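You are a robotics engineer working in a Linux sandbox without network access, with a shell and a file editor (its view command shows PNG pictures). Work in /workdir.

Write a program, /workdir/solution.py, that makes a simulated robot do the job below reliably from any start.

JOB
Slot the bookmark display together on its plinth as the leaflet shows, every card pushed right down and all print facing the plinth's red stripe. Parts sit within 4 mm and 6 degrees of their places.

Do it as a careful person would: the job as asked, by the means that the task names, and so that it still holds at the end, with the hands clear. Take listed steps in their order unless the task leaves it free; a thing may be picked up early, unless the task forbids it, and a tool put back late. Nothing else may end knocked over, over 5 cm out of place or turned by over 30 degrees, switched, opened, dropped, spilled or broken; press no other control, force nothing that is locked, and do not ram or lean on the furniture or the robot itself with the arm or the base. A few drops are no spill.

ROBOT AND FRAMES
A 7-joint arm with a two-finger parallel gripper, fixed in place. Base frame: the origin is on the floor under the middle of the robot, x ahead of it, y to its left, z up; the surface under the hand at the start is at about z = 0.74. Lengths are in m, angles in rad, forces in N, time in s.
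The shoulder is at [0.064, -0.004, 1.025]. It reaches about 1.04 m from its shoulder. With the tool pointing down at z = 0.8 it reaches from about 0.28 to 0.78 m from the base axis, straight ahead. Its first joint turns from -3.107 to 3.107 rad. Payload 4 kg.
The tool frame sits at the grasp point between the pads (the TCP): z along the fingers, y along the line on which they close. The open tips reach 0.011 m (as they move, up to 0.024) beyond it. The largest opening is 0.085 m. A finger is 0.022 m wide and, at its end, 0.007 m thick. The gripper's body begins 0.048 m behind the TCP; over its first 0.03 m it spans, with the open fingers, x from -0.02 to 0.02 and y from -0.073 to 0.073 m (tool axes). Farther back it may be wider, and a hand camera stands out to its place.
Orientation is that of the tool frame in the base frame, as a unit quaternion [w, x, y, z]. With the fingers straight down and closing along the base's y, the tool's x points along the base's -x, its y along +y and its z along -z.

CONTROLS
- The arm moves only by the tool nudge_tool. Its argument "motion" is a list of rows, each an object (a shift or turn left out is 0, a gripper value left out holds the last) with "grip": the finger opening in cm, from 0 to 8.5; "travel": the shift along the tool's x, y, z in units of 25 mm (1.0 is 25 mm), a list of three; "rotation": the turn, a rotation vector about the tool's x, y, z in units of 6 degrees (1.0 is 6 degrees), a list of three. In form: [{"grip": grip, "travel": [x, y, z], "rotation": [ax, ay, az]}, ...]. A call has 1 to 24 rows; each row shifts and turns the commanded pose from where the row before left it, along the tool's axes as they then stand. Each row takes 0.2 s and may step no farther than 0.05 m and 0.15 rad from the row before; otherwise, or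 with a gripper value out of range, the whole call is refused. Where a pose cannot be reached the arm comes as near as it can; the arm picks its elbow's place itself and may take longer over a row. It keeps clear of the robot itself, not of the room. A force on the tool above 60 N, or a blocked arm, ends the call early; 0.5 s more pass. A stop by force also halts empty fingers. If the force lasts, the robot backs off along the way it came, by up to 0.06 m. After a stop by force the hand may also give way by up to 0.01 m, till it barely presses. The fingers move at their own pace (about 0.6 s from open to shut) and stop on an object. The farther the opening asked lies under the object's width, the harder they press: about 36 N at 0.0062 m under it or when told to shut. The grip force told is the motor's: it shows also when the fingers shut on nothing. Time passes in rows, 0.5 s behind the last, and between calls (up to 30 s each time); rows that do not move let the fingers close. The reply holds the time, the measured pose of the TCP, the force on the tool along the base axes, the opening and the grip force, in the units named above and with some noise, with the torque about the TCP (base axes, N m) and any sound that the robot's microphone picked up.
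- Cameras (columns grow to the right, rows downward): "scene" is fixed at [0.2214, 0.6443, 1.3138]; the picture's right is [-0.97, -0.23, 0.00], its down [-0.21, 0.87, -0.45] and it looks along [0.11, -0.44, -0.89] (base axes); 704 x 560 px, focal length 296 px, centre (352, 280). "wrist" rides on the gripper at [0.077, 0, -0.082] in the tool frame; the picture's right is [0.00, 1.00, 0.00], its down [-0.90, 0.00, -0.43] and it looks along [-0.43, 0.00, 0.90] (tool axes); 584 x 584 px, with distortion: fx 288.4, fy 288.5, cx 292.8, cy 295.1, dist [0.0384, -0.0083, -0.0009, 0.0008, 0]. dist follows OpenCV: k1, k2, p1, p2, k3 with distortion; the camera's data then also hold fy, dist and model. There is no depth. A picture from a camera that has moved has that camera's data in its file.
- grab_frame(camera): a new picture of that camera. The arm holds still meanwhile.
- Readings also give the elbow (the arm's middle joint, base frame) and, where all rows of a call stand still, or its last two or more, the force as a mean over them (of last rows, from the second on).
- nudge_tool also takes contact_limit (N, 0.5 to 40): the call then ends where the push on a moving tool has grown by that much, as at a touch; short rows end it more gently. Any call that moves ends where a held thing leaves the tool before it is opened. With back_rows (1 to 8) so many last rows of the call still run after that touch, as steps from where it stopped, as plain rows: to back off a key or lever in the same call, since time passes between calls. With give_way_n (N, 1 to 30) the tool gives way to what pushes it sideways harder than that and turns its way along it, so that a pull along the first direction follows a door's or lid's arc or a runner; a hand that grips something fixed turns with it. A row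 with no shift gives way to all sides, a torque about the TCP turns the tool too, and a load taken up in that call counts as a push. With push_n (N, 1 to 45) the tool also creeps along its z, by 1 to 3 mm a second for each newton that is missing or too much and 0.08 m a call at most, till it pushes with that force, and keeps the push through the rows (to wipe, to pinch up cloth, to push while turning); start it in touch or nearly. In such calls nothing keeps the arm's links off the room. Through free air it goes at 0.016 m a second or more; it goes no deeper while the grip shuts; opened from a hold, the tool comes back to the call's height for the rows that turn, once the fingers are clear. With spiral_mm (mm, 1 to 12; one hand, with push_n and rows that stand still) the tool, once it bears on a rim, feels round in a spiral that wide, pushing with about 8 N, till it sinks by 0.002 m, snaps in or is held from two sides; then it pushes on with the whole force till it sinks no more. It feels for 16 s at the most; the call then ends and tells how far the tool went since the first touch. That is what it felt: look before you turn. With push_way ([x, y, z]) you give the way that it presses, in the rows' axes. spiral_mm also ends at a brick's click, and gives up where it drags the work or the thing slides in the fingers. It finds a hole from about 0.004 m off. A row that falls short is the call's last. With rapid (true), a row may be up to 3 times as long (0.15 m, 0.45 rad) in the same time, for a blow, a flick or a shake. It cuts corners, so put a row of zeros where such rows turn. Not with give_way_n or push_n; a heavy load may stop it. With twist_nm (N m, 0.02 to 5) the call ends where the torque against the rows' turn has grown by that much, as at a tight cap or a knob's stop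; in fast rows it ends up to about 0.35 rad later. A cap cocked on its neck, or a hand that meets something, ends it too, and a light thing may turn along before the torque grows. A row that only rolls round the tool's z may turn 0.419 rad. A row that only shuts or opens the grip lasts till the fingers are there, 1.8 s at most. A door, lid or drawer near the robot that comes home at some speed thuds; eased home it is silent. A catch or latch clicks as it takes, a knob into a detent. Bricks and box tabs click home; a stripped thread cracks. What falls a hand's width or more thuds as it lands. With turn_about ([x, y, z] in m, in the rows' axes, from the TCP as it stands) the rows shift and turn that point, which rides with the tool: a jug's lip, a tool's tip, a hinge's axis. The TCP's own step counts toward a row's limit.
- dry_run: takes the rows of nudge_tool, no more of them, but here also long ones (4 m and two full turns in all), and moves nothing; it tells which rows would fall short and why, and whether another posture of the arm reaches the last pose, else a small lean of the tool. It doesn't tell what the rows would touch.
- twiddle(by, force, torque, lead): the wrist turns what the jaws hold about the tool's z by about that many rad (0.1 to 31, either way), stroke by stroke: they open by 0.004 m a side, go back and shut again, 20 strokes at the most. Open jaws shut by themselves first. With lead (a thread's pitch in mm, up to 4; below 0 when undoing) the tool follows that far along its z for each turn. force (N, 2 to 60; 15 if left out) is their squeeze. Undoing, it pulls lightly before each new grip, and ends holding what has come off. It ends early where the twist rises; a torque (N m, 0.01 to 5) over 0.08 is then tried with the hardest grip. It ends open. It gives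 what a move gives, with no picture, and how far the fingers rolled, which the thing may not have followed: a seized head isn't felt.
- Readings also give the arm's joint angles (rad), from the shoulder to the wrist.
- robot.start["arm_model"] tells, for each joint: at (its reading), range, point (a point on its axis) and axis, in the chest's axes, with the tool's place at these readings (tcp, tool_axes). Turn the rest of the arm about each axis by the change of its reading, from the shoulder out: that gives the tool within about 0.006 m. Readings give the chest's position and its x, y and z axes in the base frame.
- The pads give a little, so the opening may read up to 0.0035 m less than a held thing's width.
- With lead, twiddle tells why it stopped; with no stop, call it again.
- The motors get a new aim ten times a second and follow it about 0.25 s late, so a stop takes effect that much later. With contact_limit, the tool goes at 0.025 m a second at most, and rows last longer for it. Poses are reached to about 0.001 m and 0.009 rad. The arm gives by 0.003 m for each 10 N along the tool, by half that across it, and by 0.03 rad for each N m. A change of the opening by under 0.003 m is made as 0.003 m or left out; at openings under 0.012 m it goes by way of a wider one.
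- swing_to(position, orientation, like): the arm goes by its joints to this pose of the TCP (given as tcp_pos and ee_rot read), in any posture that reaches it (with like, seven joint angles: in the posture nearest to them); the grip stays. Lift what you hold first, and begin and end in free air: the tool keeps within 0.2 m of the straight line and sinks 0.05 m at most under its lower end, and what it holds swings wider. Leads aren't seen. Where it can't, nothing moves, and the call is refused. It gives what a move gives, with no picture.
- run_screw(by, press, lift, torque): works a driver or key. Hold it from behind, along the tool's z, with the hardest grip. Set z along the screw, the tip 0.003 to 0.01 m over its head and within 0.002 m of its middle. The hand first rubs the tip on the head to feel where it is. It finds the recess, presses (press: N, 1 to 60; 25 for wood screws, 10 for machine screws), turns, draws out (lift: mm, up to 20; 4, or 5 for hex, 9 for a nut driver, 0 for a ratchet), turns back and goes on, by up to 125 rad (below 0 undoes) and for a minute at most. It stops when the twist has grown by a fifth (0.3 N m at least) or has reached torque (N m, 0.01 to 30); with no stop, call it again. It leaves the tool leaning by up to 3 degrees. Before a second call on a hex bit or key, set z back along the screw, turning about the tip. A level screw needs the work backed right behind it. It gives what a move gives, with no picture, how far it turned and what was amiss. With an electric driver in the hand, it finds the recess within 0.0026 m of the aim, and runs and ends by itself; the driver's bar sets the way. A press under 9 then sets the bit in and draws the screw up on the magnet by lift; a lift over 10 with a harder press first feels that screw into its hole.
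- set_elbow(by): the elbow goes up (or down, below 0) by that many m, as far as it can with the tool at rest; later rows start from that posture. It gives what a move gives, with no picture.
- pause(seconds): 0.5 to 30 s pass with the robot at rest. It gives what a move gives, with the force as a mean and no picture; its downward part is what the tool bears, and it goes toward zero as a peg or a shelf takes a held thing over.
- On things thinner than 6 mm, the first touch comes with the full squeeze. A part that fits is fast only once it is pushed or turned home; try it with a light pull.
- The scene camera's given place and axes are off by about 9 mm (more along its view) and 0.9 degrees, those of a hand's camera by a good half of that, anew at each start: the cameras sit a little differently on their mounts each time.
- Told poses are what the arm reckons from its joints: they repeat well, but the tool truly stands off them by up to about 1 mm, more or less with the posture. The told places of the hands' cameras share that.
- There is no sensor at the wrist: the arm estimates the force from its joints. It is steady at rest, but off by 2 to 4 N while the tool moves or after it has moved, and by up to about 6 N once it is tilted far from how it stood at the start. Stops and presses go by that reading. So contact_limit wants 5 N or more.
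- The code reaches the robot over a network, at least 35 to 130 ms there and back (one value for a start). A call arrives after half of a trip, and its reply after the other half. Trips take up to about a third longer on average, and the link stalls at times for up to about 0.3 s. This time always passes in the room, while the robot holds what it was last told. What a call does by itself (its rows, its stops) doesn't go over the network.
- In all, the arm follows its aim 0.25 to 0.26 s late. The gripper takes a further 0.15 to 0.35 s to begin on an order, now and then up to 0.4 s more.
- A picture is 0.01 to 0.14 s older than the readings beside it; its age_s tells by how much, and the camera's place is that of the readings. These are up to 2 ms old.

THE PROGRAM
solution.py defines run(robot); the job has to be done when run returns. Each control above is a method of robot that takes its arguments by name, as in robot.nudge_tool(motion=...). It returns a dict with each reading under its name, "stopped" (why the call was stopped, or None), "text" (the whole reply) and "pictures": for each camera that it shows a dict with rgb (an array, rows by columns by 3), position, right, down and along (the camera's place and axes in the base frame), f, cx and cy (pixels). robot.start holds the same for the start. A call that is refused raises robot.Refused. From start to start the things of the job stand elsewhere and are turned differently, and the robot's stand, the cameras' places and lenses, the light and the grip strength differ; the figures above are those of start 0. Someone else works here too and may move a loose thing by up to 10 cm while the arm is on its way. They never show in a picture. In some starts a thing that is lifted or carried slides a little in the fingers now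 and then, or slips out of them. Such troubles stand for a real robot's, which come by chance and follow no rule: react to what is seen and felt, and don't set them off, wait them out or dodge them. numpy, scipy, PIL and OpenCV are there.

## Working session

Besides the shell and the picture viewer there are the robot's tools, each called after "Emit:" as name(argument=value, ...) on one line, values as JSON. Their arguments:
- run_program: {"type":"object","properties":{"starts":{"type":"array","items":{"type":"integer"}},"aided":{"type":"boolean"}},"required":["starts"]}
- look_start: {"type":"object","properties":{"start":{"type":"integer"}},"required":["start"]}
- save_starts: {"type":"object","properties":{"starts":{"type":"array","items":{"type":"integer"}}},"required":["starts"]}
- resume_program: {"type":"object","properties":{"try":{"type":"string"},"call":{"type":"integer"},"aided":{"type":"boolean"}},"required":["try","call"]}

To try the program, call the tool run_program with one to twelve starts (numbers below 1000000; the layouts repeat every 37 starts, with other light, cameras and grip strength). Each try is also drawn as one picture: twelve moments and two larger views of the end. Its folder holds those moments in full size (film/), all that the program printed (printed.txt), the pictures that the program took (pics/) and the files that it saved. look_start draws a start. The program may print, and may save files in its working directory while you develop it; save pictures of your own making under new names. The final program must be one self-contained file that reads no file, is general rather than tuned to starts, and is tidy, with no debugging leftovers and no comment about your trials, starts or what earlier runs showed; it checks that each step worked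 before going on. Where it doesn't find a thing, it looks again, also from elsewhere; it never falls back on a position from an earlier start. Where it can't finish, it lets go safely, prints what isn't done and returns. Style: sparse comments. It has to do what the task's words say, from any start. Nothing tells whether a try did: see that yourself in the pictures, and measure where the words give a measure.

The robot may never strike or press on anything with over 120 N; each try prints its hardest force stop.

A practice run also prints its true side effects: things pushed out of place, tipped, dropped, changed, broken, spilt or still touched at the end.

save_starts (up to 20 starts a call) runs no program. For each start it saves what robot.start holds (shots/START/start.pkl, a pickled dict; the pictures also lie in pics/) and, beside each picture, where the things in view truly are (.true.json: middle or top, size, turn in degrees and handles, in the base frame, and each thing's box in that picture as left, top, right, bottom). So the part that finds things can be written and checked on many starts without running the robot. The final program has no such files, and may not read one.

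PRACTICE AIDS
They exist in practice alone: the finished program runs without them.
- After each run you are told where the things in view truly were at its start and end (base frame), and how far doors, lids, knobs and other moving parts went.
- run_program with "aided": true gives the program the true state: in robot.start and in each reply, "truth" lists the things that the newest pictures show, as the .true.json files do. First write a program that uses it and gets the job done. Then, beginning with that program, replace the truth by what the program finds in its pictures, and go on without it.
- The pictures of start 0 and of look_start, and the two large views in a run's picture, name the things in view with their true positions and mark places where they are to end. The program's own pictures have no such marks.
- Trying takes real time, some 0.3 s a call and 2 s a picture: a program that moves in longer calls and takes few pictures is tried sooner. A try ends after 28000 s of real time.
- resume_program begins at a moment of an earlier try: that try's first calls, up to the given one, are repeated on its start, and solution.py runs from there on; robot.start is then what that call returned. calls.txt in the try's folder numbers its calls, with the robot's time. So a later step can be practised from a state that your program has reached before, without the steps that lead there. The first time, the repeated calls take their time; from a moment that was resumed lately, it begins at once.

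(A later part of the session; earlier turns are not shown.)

Emit:
run_program(starts=[0], aided=true)

```text
start 0: the program ran to its end; ended at 108 s after 83 calls; force stops 0; side effects: none; picture: runs/011_start0/film.png
truly, at the start (base frame, m): display plinth middle [0.407, 0.468, 0.746], turned 134.0 degrees; yellow tier card middle [0.576, 0.238, 0.781], turned -26.0 degrees; orange tier card middle [0.597, 0.282, 0.793], turned -26.0 degrees; red tier card middle [0.618, 0.325, 0.804], turned -26.0 degrees; header card middle [0.639, 0.368, 0.818], turned -26.0 degrees; side card middle [0.334, 0.633, 0.809], turned -13.0 degrees; side card middle [0.226, 0.658, 0.809], turned -13.0 degrees; divider card middle [0.278, 0.635, 0.813], turned -13.0 degrees; grooved card holder middle [0.608, 0.303, 0.753], turned -26.0 degrees; grooved card holder middle [0.28, 0.645, 0.753], turned 77.0 degrees; bookmark display leaflet middle [0.572, 0.691, 0.873], turned -41.0 degrees
truly, at the end (base frame, m): display plinth middle [0.407, 0.468, 0.746], turned 134.0 degrees; header card middle [0.639, 0.368, 0.818], turned -26.0 degrees; side card middle [0.403, 0.595, 0.759], turned -114.0 degrees; side card middle [0.227, 0.658, 0.809], turned -13.0 degrees; divider card middle [0.279, 0.635, 0.813], turned -13.0 degrees; grooved card holder middle [0.281, 0.645, 0.753], turned 77.0 degrees; bookmark display leaflet middle [0.572, 0.691, 0.873], turned -41.0 degrees; grooved card holder middle [0.608, 0.303, 0.753], turned -26.0 degrees
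.28  0.  ] [0.2 0.7 1.2] [-0.35, 0.07, -0.15]
  dy -0.3 0.005 True [-1.54 -1.21  3.87 -0.38  0.28  0.  ] [ 0.5 -0.8  1. ] [-0.15, 0.32, -0.07]
  dy -0.3 0.0 True [-1.47 -1.28 -1.33 -0.38  0.28  0.  ] [ 0.3 -0.5  0.7] [-0.3, 0.09, -0.09]
  dy -0.3 -0.002 True [-1.12 -1.35 -3.33 -0.38  0.28  0.  ] [ 0.  -0.2  1.3] [-0.28, 0.02, 0.08]
plinth [ 0.04  0.    0.11  0.    0.   -0.02] 0.99 304
  dy 0.6 0.0095 True [-1.17 -0.53  8.36 -0.38  0.28  0.02] [ 0.3 -1.7  1. ] [0.0, 0.27, 0.05]
  dy 0.6 0.005 True [-1.32 -0.53  3.76 -0.38  0.28  0.02] [0.5 0.  0.8] [-0.4, 0.21, 0.03]
  dy 0.6 0.0 True [-1.25 -0.46 -1.44 -0.38  0.28  0.02] [0.8 0.4 0.3] [-0.33, 0.27, -0.14]
  dy 0.6 -0.002 True [-1.11 -0.18 -3.64 -0.38  0.28  0.02] [ 0.9  0.4 -0.2] [-0.56, 0.49, -0.16]
plinth [-0.05  0.16  0.04  0.    0.    0.02] 0.97 298
  dy -0.6 0.0095 True [-1.14 -1.92  8.02 -0.38  0.28 -0.  ] [1.1 0.3 0.7] [-0.21, 0.22, -0.25]
  dy -0.6 0.005 True [-1.21 -1.99  3.12 -0.38  0.28 -0.  ] [ 0.2 -0.3  0.1] [-0.3, 0.07, -0.14]
  dy -0.6 0.0 True [-1.21 -1.85 -1.68 -0.38  0.28 -0.  ] [0.1 0.1 0.8] [-0.04, 0.21, -0.05]
  dy -0.6 -0.002 True [-0.99 -1.92 -3.98 -0.38  0.28 -0.  ] [ 0.4 -0.8  1.4] [-0.22, 0.27, -0.17]
plinth [ 0.17 -0.07 -0.15  0.    0.   -0.  ] 0.98 298
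  dy 1.0 0.0095 True [-1.57 -0.56  7.77 -0.38  0.28  0.  ] [-0.6  1.   1.5] [-0.39, 0.14, -0.11]
  dy 1.0 0.005 True [-1.5  -0.48  2.97 -0.38  0.28  0.  ] [-0.3  0.4  0.9] [-0.4, 0.11, -0.05]
  dy 1.0 0.0 True [-1.36 -0.48 -2.03 -0.38  0.28  0.  ] [0.2 1.  0.4] [-0.41, 0.2, -0.02]
  dy 1.0 -0.002 True [-1.43 -0.41 -4.23 -0.38  0.28  0.  ] [-0.1  1.2  0. ] [-0.51, 0.19, 0.05]
plinth [ 0.   -0.3   0.03  0.    0.    0.  ] 0.97 294
  dy -1.0 0.0095 True [-1.18 -2.74  7.85 -0.38  0.28  0.  ] [ 0.  -0.8  1.3] [-0.2, 0.16, -0.16]
  dy -1.0 0.005 True [-1.26 -2.25  2.85 -0.38  0.28  0.  ] [0.7 0.7 0.4] [-0.2, 0.25, -0.16]
  dy -1.0 0.0 True [-1.4  -2.11 -2.55 -0.38  0.28  0.  ] [-0.2  0.7  0.4] [-0.37, 0.33, -0.15]
  dy -1.0 -0.002 True [-1.47 -2.46 -4.45 -0.38  0.28  0.  ] [-0.5  0.1  1. ] [-0.06, 0.04, -0.29]
plinth [ 0.01  0.17 -0.1   0.    0.   -0.  ] 0.99 304
  dy 1.5 0.0095 True [-1.45 -0.11  7.24 -0.38  0.28  0.  ] [-0.5 -0.6  0.6] [-0.13, 0.11, -0.02]
  dy 1.5 0.005 True [-1.73 -0.12  2.54 -0.38  0.28  0.  ] [-0.8 -0.4  1.3] [-0.39, -0.03, 0.04]
  dy 1.5 0.0 True [-0.96  0.53 -2.56 -0.38  0.28  0.  ] [-0.2 -0.1  0.9] [-0.16, -0.06, -0.13]
  dy 1.5 -0.002 True [-1.03  0.31 -4.46 -0.38  0.28  0.  ] [0.3 0.1 0.5] [-0.2, 0.15, -0.14]
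```

```bash
cd /workdir; cat $(ls -d runs/* | tail -1)/printed.txt | head -40
```

```text
[0.604, -0.307, -0.216, 2.409, -0.293, 0.436, 0.332] [-2.21  0.3   3.14  2.41 -0.    0.42  0.  ] 7.7
[0.738, 0.682, -0.363, 1.229, 0.234, 1.272, -0.162] [ 0.93  0.65 -0.    1.24  0.    1.25  0.  ] 9.9
[1.18, 0.798, 0.403, 1.1, -0.297, 1.297, -1.791] [ 1.    0.78 -0.    1.08 -0.    1.28 -1.98] 17.4
[0.529, 0.918, -0.82, 1.066, 0.634, 1.388, 1.616] [ 0.87  0.78 -0.    1.08  0.    1.28  1.98] 30.9
mount [-2.31 -0.15 -4.72 -0.57 -0.57  0.52] plinth [407.59 468.53 751.28   0.     0.   134.39] 0.9977777777777778
[ 0.01  0.45  0.71  0.    0.   -0.02] 1.0 450
[-0.13  0.17 -0.07  0.    0.   -0.09] 1.0 450
[-0.07 -0.2  -0.24  0.    0.   -0.11] 0.9955555555555555 448
[ 0.16 -0.14 -0.09  0.    0.   -0.05] 1.0 450
0.0039 31.6 [  10.45   -0.36   76.1  -179.98    0.12   -0.25] [    0.28    34.75   104.62   348.97   348.99 -1542.81] [    0.22    34.7    104.77   350.07   348.92 -1544.32]
[-0.8 -0.5 -1.1]
swivel 10.0 0.17453292519943295
[1.199, 1.068, 0.26, 0.318, -0.237, 1.695, 0.223]
[0.904, 0.855, -0.262, 1.246, 0.22, 1.059, 2.733]
plinth [ 0.23  0.45  0.19  0.    0.   -0.01] 0.98 302
  dy 0 0.0095 True [-1.62 -1.23  8.88 -0.38  0.28  0.03] [ 0.4  0.3 -0.3] [-0.43, 0.27, -0.02]
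  dy 0 0.005 True [-1.77 -1.09  4.28 -0.38  0.28  0.03] [0.4 0.3 0.7] [-0.28, 0.23, -0.17]
  dy 0 0.0 True [-1.62 -1.37 -0.62 -0.38  0.28  0.03] [0.  0.2 1.3] [-0.36, 0.12, -0.09]
  dy 0 -0.002 True [-0.91 -1.65 -3.12 -0.38  0.28  0.03] [-0.1  0.5  1.3] [-0.4, 0.05, -0.04]
plinth [ 0.01  0.03 -0.16  0.    0.    0.01] 0.99 306
  dy 0.3 0.0095 True [-0.75 -0.71  8.45 -0.38  0.28  0.02] [0.4 1.1 1.1] [-0.08, 0.15, -0.17]
  dy 0.3 0.005 True [-1.37 -1.5   3.85 -0.38  0.28  0.02] [0.1 1.3 1.2] [-0.35, 0.16, -0.05]
  dy 0.3 0.0 True [-1.09 -1.21 -1.05 -0.38  0.28  0.02] [-0.3  1.1  0.6] [-0.6, 0.14, -0.2]
  dy 0.3 -0.002 True [-1.38 -1.22 -3.15 -0.38  0.28  0.02] [0.1 0.9 0.7] [-0.51, 0.18, -0.24]
plinth [ 0.01  0.   -0.03  0.    0.    0.02] 0.98 303
  dy -0.3 0.0095 True [-1.33 -1.14  8.07 -0.38  0.28  0.  ] [0.2 0.7 1.2] [-0.35, 0.07, -0.15]
  dy -0.3 0.005 True [-1.54 -1.21  3.87 -0.38  0.28  0.  ] [ 0.5 -0.8  1. ] [-0.15, 0.32, -0.07]
  dy -0.3 0.0 True [-1.47 -1.28 -1.33 -0.38  0.28  0.  ] [ 0.3 -0.5  0.7] [-0.3, 0.09, -0.09]
  dy -0.3 -0.002 True [-1.12 -1.35 -3.33 -0.38  0.28  0.  ] [ 0.  -0.2  1.3] [-0.28, 0.02, 0.08]
plinth [ 0.04  0.    0.11  0.    0.   -0.02] 0.99 304
  dy 0.6 0.0095 True [-1.17 -0.53  8.36 -0.38  0.28  0.02] [ 0.3 -1.7  1. ] [0.0, 0.27, 0.05]
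  dy 0.6 0.005 True [-1.32 -0.53  3.76 -0.38  0.28  0.02] [0.5 0.  0.8] [-0.4, 0.21, 0.03]
  dy 0.6 0.0 True [-1.25 -0.46 -1.44 -0.38  0.28  0.02] [0.8 0.4 0.3] [-0.33, 0.27, -0.14]
  dy 0.6 -0.002 True [-1.11 -0.18 -3.64 -0.38  0.28  0.02] [ 0.9  0.4 -0.2] [-0.56, 0.49, -0.16]
plinth [-0.05  0.16  0.04  0.    0.    0.02] 0.97 298
  dy -0.6 0.0095 True [-1.14 -1.92  8.02 -0.38  0.28 -0.  ] [1.1 0.3 0.7] [-0.21, 0.22, -0.25]
  dy -0.6 0.005 True [-1.21 -1.99  3.12 -0.38  0.28 -0.  ] [ 0.2 -0.3  0.1] [-0.3, 0.07, -0.14]
  dy -0.6 0.0 True [-1.21 -1.85 -1.68 -0.38  0.28 -0.  ] [0.1 0.1 0.8] [-0.04, 0.21, -0.05]
  dy -0.6 -0.002 True [-0.99 -1.92 -3.98 -0.38  0.28 -0.  ] [ 0.4 -0.8  1.4] [-0.22, 0.27, -0.17]
plinth [ 0.17 -0.07 -0.15  0.    0.   -0.  ] 0.98 298
```

```bash
cd /workdir && ls && cat mk && wc -l src/*.py dev/*.py && cat src/a_geom.py
```

```text
dev
mk
mont.py
pics
runs
shots
solution.py
src
start0
tab.py
truth.pkl
v
#!/bin/bash
cat src/a_geom.py src/b_view.py src/c_arm.py dev/dbg.py "$@" > solution.py
  192 src/a_geom.py
  184 src/b_view.py
  169 src/c_arm.py
   49 dev/base.py
   56 dev/cal0.py
   26 dev/chk_outline.py
   18 dev/dbg.py
   13 dev/e1.py
   17 dev/e2.py
   36 dev/e3.py
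   24 dev/e4.py
   19 dev/e5.py
   35 dev/e6.py
    9 dev/k1.py
   22 dev/vis0.py
  869 total
"""Slots the bookmark display together: two sides, three tiers, the divider and the header."""
import cv2
import numpy as np
from scipy.ndimage import gaussian_filter1d
from scipy.spatial.transform import Rotation

MM = 0.001
DEG = np.pi / 180
TABLE_Z = 0.74
PLINTH_THICKNESS = 0.012
GROOVE_FLOOR = 0.006
GROOVE_DEPTH = 0.020


def pose(at=(0, 0, 0), turn=(0, 0, 0)):
    T = np.eye(4)
    T[:3, :3] = Rotation.from_rotvec(turn).as_matrix()
    T[:3, 3] = at
    return T


def flat_pose(x, y, z, yaw):
    return pose((x, y, z), (0, 0, yaw))


def inv(T):
    out = np.eye(4)
    out[:3, :3] = T[:3, :3].T
    out[:3, 3] = -T[:3, :3].T @ T[:3, 3]
    return out


def apply(T, points):
    return np.asarray(points) @ T[:3, :3].T + T[:3, 3]


def turn_of(T):
    return Rotation.from_matrix(T[:3, :3]).as_rotvec()


def yaw_of(T):
    return np.arctan2(T[1, 0], T[0, 0])


def shifted(T, by):
    return pose(by) @ T


def unit(v):
    return v / np.maximum(np.linalg.norm(v, axis=-1, keepdims=True), 1e-12)


def wrap(angle):
    return (angle + np.pi) % (2 * np.pi) - np.pi


class Slab:
    """An outline in the x-z plane (mm, anticlockwise), thick along y."""

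    CELL = 0.25 * MM

    def __init__(self, outline, thickness=4.0):
        self.outline = np.array(outline, float) * MM
        self.half = thickness * MM / 2
        self.low = self.outline.min(0) - 2 * MM
        self.high = self.outline.max(0) + 2 * MM
        size = np.ceil((self.high - self.low) / self.CELL).astype(int) + 1
        filled = np.zeros(size[::-1], np.uint8)
        cv2.fillPoly(filled, [np.round((self.outline - self.low) / self.CELL).astype(np.int32)], 1)
        self.depth = self.CELL * (cv2.distanceTransform(filled, cv2.DIST_L2, 3)
                                  - cv2.distanceTransform(1 - filled, cv2.DIST_L2, 3))

    def depth_at(self, xz):
        """How far inside the outline the points lie."""
        cell = np.round((np.clip(xz, self.low, self.high) - self.low) / self.CELL).astype(int)
        return self.depth[cell[..., 1], cell[..., 0]]

    def rim(self, step, inset=0.0):
        """Points along the outline, with their directions."""
        points, ways = [], []
        for a, b in zip(self.outline, np.roll(self.outline, -1, 0)):
            length = np.linalg.norm(b - a) - 2 * inset
            count = int(round(length / step))
            way = unit(b - a)
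            for i in range(count):
                x, z = a + way * (inset + (i + 0.5) * length / count)
                points.append((x, 0, z))
                ways.append((way[0], 0, way[1]))
        return np.array(points), np.array(ways)

    def blocks(self, points, eye):
        """Whether the slab stands between each point and the eye (all in its own frame)."""
        rays = eye - points
        rays[np.abs(rays) < 1e-9] = 1e-9
        skin = 0.3 * MM
        a = (np.array([self.low[0], skin - self.half, self.low[1]]) - points) / rays
        b = (np.array([self.high[0], self.half - skin, self.high[1]]) - points) / rays
        enter = np.maximum(np.minimum(a, b).max(1), 0)
        leave = np.minimum(np.maximum(a, b).min(1), 1)
        crossing = np.flatnonzero(enter < leave)
        t = enter[crossing, None] + (leave - enter)[crossing, None] * np.linspace(0, 1, 32)
        along = points[crossing, None] + t[..., None] * rays[crossing, None]
        blocked = np.zeros(len(points), bool)
        blocked[crossing] = (self.depth_at(along[..., ::2]) > 2 * skin).any(1)
        return blocked


SLOT, FLARE, FLARE_DEPTH = 2.2, 5.2, 4.0
SIDE_X = 62.0
ROW_Y = (-48.0, -9.0, 29.0, 49.0)
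TABS = ((-52.0, -32.0), (16.0, 50.0))
TAB_DEPTH = 11.0


def slot_from_below(x, depth):
    return [(x - FLARE, 0), (x - SLOT, FLARE_DEPTH), (x - SLOT, depth),
            (x + SLOT, depth), (x + SLOT, FLARE_DEPTH), (x + FLARE, 0)]


def slot_from_above(x, lip, floor):
    return [(x + FLARE, lip), (x + SLOT, lip - FLARE_DEPTH), (x + SLOT, floor),
            (x - SLOT, floor), (x - SLOT, lip - FLARE_DEPTH), (x - FLARE, lip)]


def side_outline():
    def top(x):
        return 81.0 + x * 35.0 / 64
    outline = [(-64, 0)]
    for a, b in TABS:
        outline += [(a, 0), (a, 3 - TAB_DEPTH), (a + 3, -TAB_DEPTH), (b - 3, -TAB_DEPTH), (b, 3 - TAB_DEPTH), (b, 0)]
    outline += [(64, 0), (64, top(64))]
    for x, floor in zip(ROW_Y[::-1], (82, 50, 40, 27)):
        outline += [(x + FLARE, top(x + FLARE))] + slot_from_above(x, top(x - FLARE), floor)
    return outline + [(-64, top(-64))]


def cross_outline(slot_depth, top):
    return [(-78, 0)] + slot_from_below(-SIDE_X, slot_depth) + slot_from_below(SIDE_X, slot_depth) + [(78, 0)] + top


def tier_outline(height, slot_depth, floor):
    return cross_outline(slot_depth, [(78, height)] + slot_from_above(0, height, floor) + [(-78, height)])


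def divider_outline():
    slots = [point for x, depth in zip(ROW_Y, (38.5, 55, 71)) for point in slot_from_below(x, depth)]
    return [(-63, 0)] + slots + [(43, 0), (43, 135), (20, 135), (-63, 81)]


OUTLINES = dict(side=side_outline(), divider=divider_outline(), yellow=tier_outline(69, 26, 38.5),
                orange=tier_outline(93, 39, 55), red=tier_outline(115, 49, 71),
                header=cross_outline(26, [(78, 129), (51, 145), (-51, 145), (-78, 129)]))
SLABS = {kind: Slab(outline) for kind, outline in OUTLINES.items()}


class Edges:
    """Points on a body's edges; each has a direction and the normals of the two faces that meet there.

    An edge of a white area also has the way toward its darker side."""

    def __init__(self, points, ways, first, second, darker=None):
        self.points, self.ways = np.array(points, float), np.array(ways, float)
        self.first, self.second = (np.broadcast_to(normal, self.points.shape) for normal in (first, second))
        self.darker = None if darker is None else np.array(darker, float)


def slab_edges(slab):
    points, ways = slab.rim(2.5 * MM, 0.6 * MM)
    outward = np.cross(ways, (0, -1, 0))
    parts = [(points + (0, sign * slab.half, 0), ways, outward, np.tile((0, sign, 0), (len(points), 1)))
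             for sign in (-1, 1)]
    corners = np.insert(slab.outline, 1, 0, axis=1)
    after = np.cross(unit(np.roll(corners, -1, 0) - corners), (0, -1, 0))
    for y in (-0.6 * MM, 0, 0.6 * MM):
        parts.append((corners + (0, y, 0), np.tile((0, 1, 0), (len(corners), 1)), np.roll(after, 1, 0), after))
    return Edges(*(np.concatenate(column) for column in zip(*parts)))


def plinth_edges():
    marks = [(-85, 85, -72, 72, 1, 5), (-80, 80, -69.6, -64, -1, 2)]
    marks += [(x - SLOT, x + SLOT, a - 0.2, b + 0.2, -1, 1.5) for x in (-SIDE_X, SIDE_X) for a, b in TABS]
    points, ways, darker = [], [], []
    for x0, x1, y0, y1, sign, inset in marks:
        at, way = Slab([(x0, y0), (x1, y0), (x1, y1), (x0, y1)]).rim(2.5 * MM, inset * MM)
        points.append(at[:, [0, 2, 1]])
        ways.append(way[:, [0, 2, 1]])
        darker.append(sign * np.cross(ways[-1], (0, 0, 1)))
    return Edges(np.concatenate(points), np.concatenate(ways), (0, 0, 1), (0, 0, 1), np.concatenate(darker))


EDGES = {kind: slab_edges(slab) for kind, slab in SLABS.items()}
PLINTH_EDGES = plinth_edges()
```

```bash
cd /workdir && cat src/b_view.py src/c_arm.py dev/dbg.py dev/e6.py
```

```text
class View:
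    """A picture and its camera. `mount` is how the true camera sits against the told one."""

    def __init__(self, picture, tool_in_camera=None, opening=0.0):
        self.rgb = np.asarray(picture["rgb"], np.float32)
        self.focal = np.array([picture["f"], picture.get("fy", picture["f"])])
        self.centre = np.array([picture["cx"], picture["cy"]])
        self.dist = picture.get("dist", (0, 0, 0, 0, 0))
        self.told = pose(picture["position"])
        left, _, right = np.linalg.svd(np.column_stack([picture[key] for key in ("right", "down", "along")]))
        self.told[:3, :3] = left @ right
        self.tool = None if tool_in_camera is None else self.told @ tool_in_camera
        self.opening = opening
        self.mount = np.eye(4)

    @property
    def camera(self):
        return self.told @ self.mount

    def pixels(self, local):
        xy = local[..., :2] / np.maximum(local[..., 2:], 1e-3)
        x, y = np.clip(xy[..., 0], -1.8, 1.8), np.clip(xy[..., 1], -1.8, 1.8)
        k1, k2, p1, p2, k3 = self.dist
        r2 = x * x + y * y
        gain = 1 + r2 * (k1 + r2 * (k2 + r2 * k3))
        bent = np.stack([x * gain + 2 * p1 * x * y + p2 * (r2 + 2 * x * x),
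                         y * gain + p1 * (r2 + 2 * y * y) + 2 * p2 * x * y], -1)
        return bent * self.focal + self.centre

    def project(self, points):
        return self.pixels(apply(inv(self.camera), points))

    def in_frame(self, uv, margin=4):
        size = np.array(self.rgb.shape[1::-1])
        return ((uv > margin) & (uv < size - 1 - margin)).all(-1)

    def behind_hand(self, points):
        """Whether the fingers or their links may hide the points."""
        if self.tool is None:
            return np.zeros(points.shape[:-1], bool)
        eye = apply(inv(self.tool), self.camera[:3, 3])
        rays = apply(inv(self.tool), points) - eye
        hidden = np.zeros(points.shape[:-1], bool)
        gap = self.opening / 2
        for x in (0.013, 0.0, -0.013):
            t = (x - eye[0]) / np.minimum(rays[..., 0], -1e-6)
            y, z = np.abs(eye[1] + t * rays[..., 1]), eye[2] + t * rays[..., 2]
            width = gap + np.interp(z, (-0.045, -0.012, -0.008, 0.023), (0.07, 0.035, 0.018, 0.018))
            hidden |= (t < 1) & (z < 0.024) & (y < width)
        return hidden

    def sees(self, points, solids=()):
        """Which points are in plain view; solids are (slab, pose) pairs."""
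        seen = self.in_frame(self.project(points)) & ~self.behind_hand(points)
        for slab, T in solids:
            back = inv(T)
            seen[seen] = ~slab.blocks(apply(back, points[seen]), apply(back, self.camera[:3, 3]))
        return seen


def sample(image, uv, how=cv2.INTER_LINEAR):
    grid = np.asarray(uv, np.float32).reshape(len(uv), -1, 2)
    return cv2.remap(image, grid, None, how).reshape(uv.shape[:-1] + image.shape[2:])


class Trace:
    """The edges of one body that a view shows, with the picture's contrast across each.

    `place(values)` gives the body's pose in the camera's frame for the values under fit."""

    STEP = 0.25

    def __init__(self, view, edges, place, values, solids, reach):
        self.view, self.place, self.values = view, place, values
        T = place(values)
        to_eye = unit(inv(T)[:3, 3] - edges.points)
        facing = np.maximum((to_eye * edges.first).sum(1), (to_eye * edges.second).sum(1)) > 0.03
        keep = facing & view.sees(apply(view.camera @ T, edges.points), solids)
        self.points = edges.points[keep]
        self.uv = view.pixels(apply(T, self.points))
        along = unit(view.pixels(apply(T, self.points + 1e-4 * edges.ways[keep])) - self.uv)
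        self.across = along[:, ::-1] * (1, -1)
        self.offsets = np.arange(-reach - 2, reach + 2.01, self.STEP)
        self.contrast = np.zeros((len(self.points), len(self.offsets)))
        if not keep.any():
            return
        if edges.darker is not None:
            darker = view.pixels(apply(T, self.points + 1e-4 * edges.darker[keep])) - self.uv
            self.across *= np.sign((self.across * darker).sum(1))[:, None]
        line = self.uv[:, None] + self.offsets[:, None] * self.across[:, None]
        profile = sum(sample(view.rgb, line + k * along[:, None], cv2.INTER_CUBIC) for k in (-1, 0, 1)) / 3
        slope = gaussian_filter1d(profile, 0.7 / self.STEP, axis=1, order=1) / self.STEP
        level = gaussian_filter1d(profile.mean(2), 1.5 / self.STEP, axis=1) + 25
        if edges.darker is None:
            self.contrast = np.linalg.norm(slope, axis=2) / np.sqrt(3) / level
        else:
            self.contrast = np.maximum(-slope[..., 2], 0) / level / 2

    def shift(self, values):
        """How far across its edge each point moves when the values change."""
        return ((self.view.pixels(apply(self.place(values), self.points)) - self.uv) * self.across).sum(1)

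    def slopes(self):
        return np.column_stack([self.shift(self.values + 1e-6 * step) * 1e6 for step in np.eye(len(self.values))])

    def peaks(self, reach):
        """The offset of the clearest edge near each point, and whether there is one."""
        c = self.contrast
        top = (c[:, 1:-1] >= c[:, :-2]) & (c[:, 1:-1] > c[:, 2:]) & (np.abs(self.offsets[1:-1]) <= reach)
        merit = np.where(top, np.minimum(c[:, 1:-1], 0.12) * (1 - 0.5 * np.abs(self.offsets[1:-1]) / reach), 0)
        row, i = np.arange(len(c)), merit.argmax(1) + 1
        before, at, after = c[row, i - 1], c[row, i], c[row, i + 1]
        fine = 0.5 * (before - after) / np.minimum(before - 2 * at + after, -1e-9)
        return self.offsets[i] + self.STEP * np.clip(fine, -1, 1), top[row, i - 1] & (at > 0.025)


def scan(traces, spans, counts):
    """The change of the values, on a grid, that lays the most edges on the pictures' contrast."""
    axes = [np.linspace(-span, span, count) for span, count in zip(spans, counts)]
    grid = np.stack(np.meshgrid(*axes, indexing="ij"), -1).reshape(-1, len(axes))
    total = np.zeros(len(grid))
    for trace in traces:
        merit = gaussian_filter1d(trace.contrast / (trace.contrast + 0.06), 2, axis=1)
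        merit[:, [0, -1]] = 0.15
        for row, slope in zip(merit, trace.slopes()):
            total += row[np.clip((grid @ slope - trace.offsets[0]) / trace.STEP + 0.5, 0, len(row) - 1).astype(int)]
    return grid[total.argmax()]


def refine(trace_at, values, spread, reaches=(3, 2, 1.5)):
    """Robust fit of the values to the nearest edges; `spread` says how far from zero they are likely to lie.

    Gives the values, the share of the edge points that were found and the number of these."""
    values = np.array(values, float)
    for reach in reaches:
        traces = trace_at(values, reach)
        offsets, found = (np.concatenate(column) for column in zip(*(trace.peaks(reach) for trace in traces)))
        slopes = np.concatenate([trace.slopes() for trace in traces])
        change = np.zeros(len(values))
        for _ in range(6):
            weight = found / (1 + ((offsets - slopes @ change) / (0.3 * reach)) ** 2)
            normal = (slopes.T * weight) @ slopes + np.diag(np.power(spread, -2.0))
            change = np.linalg.solve(normal, (slopes.T * weight) @ offsets - values / np.square(spread))
        values = values + change
    good = found & (np.abs(offsets - slopes @ change) < 0.9)
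    return values, good.sum() / max(len(good), 1), good.sum()


def nudged(T, values):
    """T shifted along its own x, y and z by the values 0, 1 and 3, and turned about its z by value 2."""
    return T @ flat_pose(values[0], values[1], values[3] if len(values) > 3 else 0, values[2])


def fit_plinth(view, guess, cards=(), span=8 * MM):
    """The plinth's pose near a guess; `cards` are (slab, pose) pairs that it carries, in its frame, or that are held."""
    def trace_at(values, reach):
        solids = [(slab, T(nudged(guess, values))) for slab, T in cards]
        return [Trace(view, PLINTH_EDGES, lambda v: inv(view.camera) @ nudged(guess, v), values, solids, reach)]

    values = np.zeros(4)
    reach = 2 * span * view.focal[0] / np.linalg.norm(view.camera[:3, 3] - guess[:3, 3])
    values[:] = scan(trace_at(values, reach), (span, span, span / 0.1, 0), (17, 17, 17, 1))
    values, share, count = refine(trace_at, values, (0.05, 0.05, 0.5, 1 * MM))
    return nudged(guess, values), share, count


def calibrate(views, plinth, solids):
    """The hand camera's true seat on its mount, and the plinth's pose, from several views of the plinth."""
    def placer(i):
        def place(v):
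            camera = shifted(views[i].told, v[10 + 3 * i:13 + 3 * i]) @ pose(v[4:7], v[7:10])
            return inv(camera) @ nudged(plinth, v[:4])
        return place

    def trace_at(values, reach):
        for view in views:
            view.mount = pose(values[4:7], values[7:10])
        return [Trace(view, PLINTH_EDGES, placer(i), values, solids, reach) for i, view in enumerate(views)]

    spread = [0.05, 0.05, 0.5, 1.5 * MM] + [5 * MM] * 3 + [0.6 * DEG] * 3 + [0.4 * MM] * (3 * len(views))
    values, share, _ = refine(trace_at, np.zeros(len(spread)), spread, (16, 12, 8, 5, 3, 2, 1.5))
    return pose(values[4:7], values[7:10]), nudged(plinth, values[:4]), share


FREE_ROLL = 160 * DEG


def reading_pose(reading):
    w, x, y, z = reading["ee_rot"]
    return pose(reading["tcp_pos"], Rotation.from_quat([x, y, z, w]).as_rotvec())


def pointing_down(at, heading, pitch=0.0):
    """The tool with its x along the heading; a pitch swings the fingers toward that heading."""
    return flat_pose(*at, heading) @ pose(turn=(np.pi, 0, 0)) @ pose(turn=(0, pitch, 0))


class Arm:
    """Moves the tool to poses in the base frame, keeping count of the pose that the robot aims at."""

    def __init__(self, robot):
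        self.robot = robot
        self.reading = robot.start
        self.aim = self.tool
        self.mount = np.eye(4)
        self.tool_seats = []
        model = robot.start["arm_model"]
        points = np.array(model["point"])
        self.shoulder = np.array(robot.start["chest position"]) + (points[0][0], points[0][1], points[1][2])
        self.upper, self.fore, self.hand = (np.linalg.norm(a - b) for a, b in (
            (points[3], points[1]), (points[5], points[3]), (model["tcp"], points[5])))
        self.limits = np.array(model["range"])

    @property
    def tool(self):
        return reading_pose(self.reading)

    @property
    def force(self):
        return np.array(self.reading["wrist_force"])

    def azimuth(self, point):
        return np.arctan2(point[1] - self.shoulder[1], point[0] - self.shoulder[0])

    def slack(self, T):
        """How much farther the arm could stretch at this pose."""
        return self.upper + self.fore - np.linalg.norm(apply(T, (0, 0, -self.hand)) - self.shoulder)

    def joints(self, T, swivel):
        """Joint angles for a pose, with the elbow swung aside from straight up by the swivel."""
        reach = apply(T, (0, 0, -self.hand)) - self.shoulder
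        span = min(np.linalg.norm(reach), self.upper + self.fore - 1e-4)
        side = Rotation.from_rotvec(swivel * unit(reach)).apply(unit(np.cross((0, 0, 1), reach)))
        lift = np.arccos((self.upper ** 2 + span ** 2 - self.fore ** 2) / (2 * self.upper * span))
        bend = np.arccos((span ** 2 - self.upper ** 2 - self.fore ** 2) / (2 * self.upper * self.fore))
        upper = Rotation.from_rotvec(-lift * side).apply(unit(reach))
        frame = Rotation.from_matrix(np.column_stack([np.cross(side, upper), side, upper]))
        q1, q2, q3 = frame.as_euler("ZYZ")
        wrist = (frame * Rotation.from_rotvec((0, bend, 0))).inv() * Rotation.from_matrix(T[:3, :3])
        q5, q6, q7 = wrist.as_euler("ZYZ")
        return np.array([q1, q2, -q3, bend, -q5, q6, wrap(np.pi - q7)])

    def posture(self, poses):
        """The swivel that keeps the wrist well inside its range at all the poses, and how awkward it is."""
        def cost(swivel):
            q = np.array([self.joints(T, swivel) for T in poses])
            room = np.minimum(q - self.limits[:, 0], self.limits[:, 1] - q)[:, [2, 4, 5, 6]]
            wrapped = np.ptp(q[:, 6]) > np.pi
            return abs(swivel) + 12 * np.maximum((0.2, 0.2, 0.08, 0.2) - room, 0).max() + 10 * wrapped
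        best = min(np.arange(-70, 71, 10) * DEG, key=cost)
        return best, cost(best)

    def rows(self, start, end, step):
        turn = turn_of(inv(start) @ end)
        shift = end[:3, 3] - start[:3, 3]
        count = max(1, int(np.ceil(max(np.linalg.norm(shift) / step, np.linalg.norm(turn) / min(0.12, 8 * step)))))
        stops = [shifted(start, shift * i / count) @ pose(turn=turn * i / count) for i in range(count + 1)]
        return [({"travel": ((inv(a) @ b)[:3, 3] / 0.025).tolist(), "rotation": (turn / count / (6 * DEG)).tolist()}, b)
                for a, b in zip(stops, stops[1:])]

    def move(self, *targets, step=0.035, rest=0, **options):
        """Straight lines through the targets. False if a touch or the arm's reach ended the move early."""
        plan = [row for a, b in zip((self.aim,) + targets, targets) for row in self.rows(a, b, step)]
        plan += [({}, targets[-1])] * rest
        for first in range(0, len(plan), 24):
            rows, stops = zip(*plan[first:first + 24])
            self.reading = self.robot.nudge_tool(motion=list(rows), **options)
            path, self.aim = (self.aim,) + stops, stops[-1]
            if self.reading["stopped"] or np.linalg.norm(self.tool[:3, 3] - self.aim[:3, 3]) > 0.015:
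                self.aim = self.nearest_on(path)
                return False
        return True

    def nearest_on(self, path):
        at = self.tool[:3, 3]
        near = []
        for a, b in zip(path, path[1:]):
            way = b[:3, 3] - a[:3, 3]
            share = np.clip((at - a[:3, 3]) @ way / max(way @ way, 1e-12), 0, 1)
            near.append(shifted(a, share * way) @ pose(turn=share * turn_of(inv(a) @ b)))
        best = min(near, key=lambda T: np.linalg.norm(T[:3, 3] - at))
        return best if np.linalg.norm(best[:3, 3] - at) < 3 * MM else self.tool

    def swing(self, T, swivel):
        """A short move that also sets the elbow."""
        x, y, z, w = Rotation.from_matrix(T[:3, :3]).as_quat()
        like = np.clip(self.joints(T, swivel), self.limits[:, 0], self.limits[:, 1])
        try:
            self.reading = self.robot.swing_to(position=T[:3, 3].tolist(), orientation=[w, x, y, z], like=like.tolist())
        except self.robot.Refused:
            return self.move(T)
        self.aim = self.tool if self.reading["stopped"] else T
        return not self.reading["stopped"]

    def within_reach(self, T, margin=6 * MM):
        """The pose, with the wrist leaning toward the robot as far as it takes to get there."""
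        azimuth = self.azimuth(T[:3, 3])
        axis = T[:3, :3].T @ (np.sin(azimuth), -np.cos(azimuth), 0)
        leans = [T @ pose(turn=axis * angle) for angle in np.arange(0, 40, 0.5) * DEG]
        return next((lean for lean in leans if self.slack(lean) >= margin), leans[-1])

    def polar(self, T, roll):
        """Azimuth, radius, height, heading against the azimuth (the one nearest to the wrist's roll) and tilt."""
        azimuth = self.azimuth(T[:3, 3])
        heading = roll + wrap(yaw_of(T) - azimuth - roll)
        tilt = turn_of(inv(pointing_down(T[:3, 3], yaw_of(T))) @ T)
        return np.r_[azimuth, np.linalg.norm((T[:3, 3] - self.shoulder)[:2]), T[2, 3], heading, tilt]

    def from_polar(self, azimuth, radius, z, heading, *tilt):
        x, y = self.shoulder[:2] + radius * np.array([np.cos(azimuth), np.sin(azimuth)])
        return self.within_reach(pointing_down((x, y, z), azimuth + heading) @ pose(turn=tilt))

    def arc(self, *stops):
        """Moves through poses given in polar form, so that the wrist never turns through its stop."""
        path = []
        for a, b in zip(stops, stops[1:]):
            count = int(np.ceil(np.max(np.abs(b - a) / (0.05, 0.03, 0.03, 0.09, 0.09, 0.09, 0.09)) - 0.01))
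            path += [self.from_polar(*(a + (b - a) * (i + 1) / count)) for i in range(count)]
        return self.move(*path, step=0.045) if path else True

    def travel(self, T, height, swivel=0.0):
        """Up to a safe height, round the base and down to the pose."""
        here = self.polar(self.aim, self.reading["joint angles"][6])
        there = self.polar(T, self.joints(T, swivel)[6])
        up, over = here.copy(), there.copy()
        for stop in (up, over):
            stop[2] = max(stop[2], height)
            stop[3] = np.clip(stop[3], -FREE_ROLL, FREE_ROLL)
        risen, arrived = np.r_[up[:3], here[3:]], np.r_[over[:3], there[3:]]
        if not self.arc(here, risen, up):
            return False
        if abs(self.reading["joint angles"][2]) > 0.3 and not self.swing(self.aim, 0.0):
            return False
        if not self.arc(up, over):
            return False
        if swivel and not self.swing(self.aim, swivel):
            return False
        return self.arc(over, arrived, there)

    def grip(self, opening):
        self.reading = self.robot.nudge_tool(motion=[{"grip": opening * 100}])

    def look(self):
        picture = self.robot.grab_frame(camera="wrist")["pictures"]["wrist"]
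        if len(self.tool_seats) < 12:
            seat = inv(View(picture).told) @ self.tool
            self.tool_seats.append(np.r_[seat[:3, 3], turn_of(seat)])
        seat = np.mean(self.tool_seats, 0)
        view = View(picture, pose(seat[:3], seat[3:]), self.reading["opening"])
        view.mount = self.mount
        return view


import pickle
np.set_printoptions(precision=2, suppress=True, linewidth=200)
SHOTS = []
_look = Arm.look
def look(self, tag=''):
    view = _look(self)
    SHOTS.append(dict(rgb=view.rgb.astype(np.uint8), told=view.told, tool=view.tool, opening=view.opening, mount=view.mount, tag=tag,
        focal=view.focal, centre=view.centre, dist=view.dist, time=self.reading['time'], aim=self.aim, truth=self.reading.get('truth')))
    return view
Arm.look = look
def save(): pickle.dump(SHOTS, open('shots.pkl', 'wb'))
def p6(T): return np.r_[T[:3, 3] * 1000, turn_of(T) / DEG]
def truth(robot):
    T = {}
    for t in robot.start['truth']: T.setdefault(t['name'].split()[0], []).append(t)
    return T
def setup(robot):
    a=Arm(robot); T=truth(robot)
    t=T['display'][0]; P=flat_pose(*t['centre'][:2],0.752,t['yaw']*DEG); az=a.azimuth(P[:3,3])
    a.grip(0.028)
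    views=[]
    out=np.array([np.cos(az),np.sin(az),0])
    for hd,pitch,off,h in [(0,35,-0.26,0.26),(0,0,-0.03,0.2),(-110,0,-0.04,0.17),(110,0,-0.04,0.17)]:
        G=pointing_down(P[:3,3]+[0,0,h],az+hd*DEG); G=G@pose((off,0,0))@pose(turn=(0,pitch*DEG,0))
        a.travel(G,0.93); print(a.reading['joint angles'],a.joints(G,0),a.reading['time']); views.append(a.look())
    a.mount,P,share=calibrate(views,P,[]); print('mount',p6(a.mount),'plinth',p6(P),share)
    for v in views:
        Q,s,n=fit_plinth(v,P); print(p6(inv(P)@Q),s,n)
    return a,T,P
def run(robot):
    a,T,P=setup(robot)
    t=T['side'][0]; C=flat_pose(*t['centre'][:2],0.757,(t['yaw']+90)*DEG)
    G=pointing_down((0.010,0,0.076),0)
    a.travel(shifted(C@G,(0,0,0.06)),0.95); a.move(C@G,contact_limit=8); a.grip(0); a.look('ref')
    print(a.reading['opening'],a.reading['grasp_force'],p6(inv(C)@a.tool), np.mean(a.tool_seats,0)*1000, a.tool_seats[-1]*1000)
    a.move(shifted(C@G,(0,0,0.025)),step=0.006); print(a.force); 
    S=flat_pose(0.062,0,0,np.pi/2)
    sw,c=a.posture([P@S@G,shifted(P@S@G,(0,0,0.15))]); print('swivel',sw/DEG,c)
    a.travel(shifted(P@S@G,(0,0,0.05)),1.0,sw); print(a.reading['joint angles'])
    a.move(shifted(P@S@G,(0,0,0.016))); print(a.reading['joint angles'])
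    for dy in (0,0.3,-0.3,0.6,-0.6,1.0,-1.0,1.5):
        v=a.look('hover'); Q,s,n=fit_plinth(v,P,[(SLABS['side'],lambda _:v.tool@inv(G))]); print('plinth',p6(inv(P)@Q),round(s,2),n); P=Q
        goal=P@S@pose((0,dy*MM,0))@G
        a.move(shifted(goal,(0,0,0.013)))
        for h in (0.0095,0.005,0.0,-0.002):
            ok=a.move(shifted(goal,(0,0,h)),contact_limit=7,step=0.002); 
            print('  dy',dy,h,ok,p6(inv(P@S)@a.tool@inv(G)@pose((0,0,-0.011)))+[0,0,11,0,0,0],a.force,a.reading['ft_torque'])
            if not ok: break
        if dy==0: a.look('in')
        a.move(shifted(goal,(0,0,0.016)),step=0.005)
    save()
```

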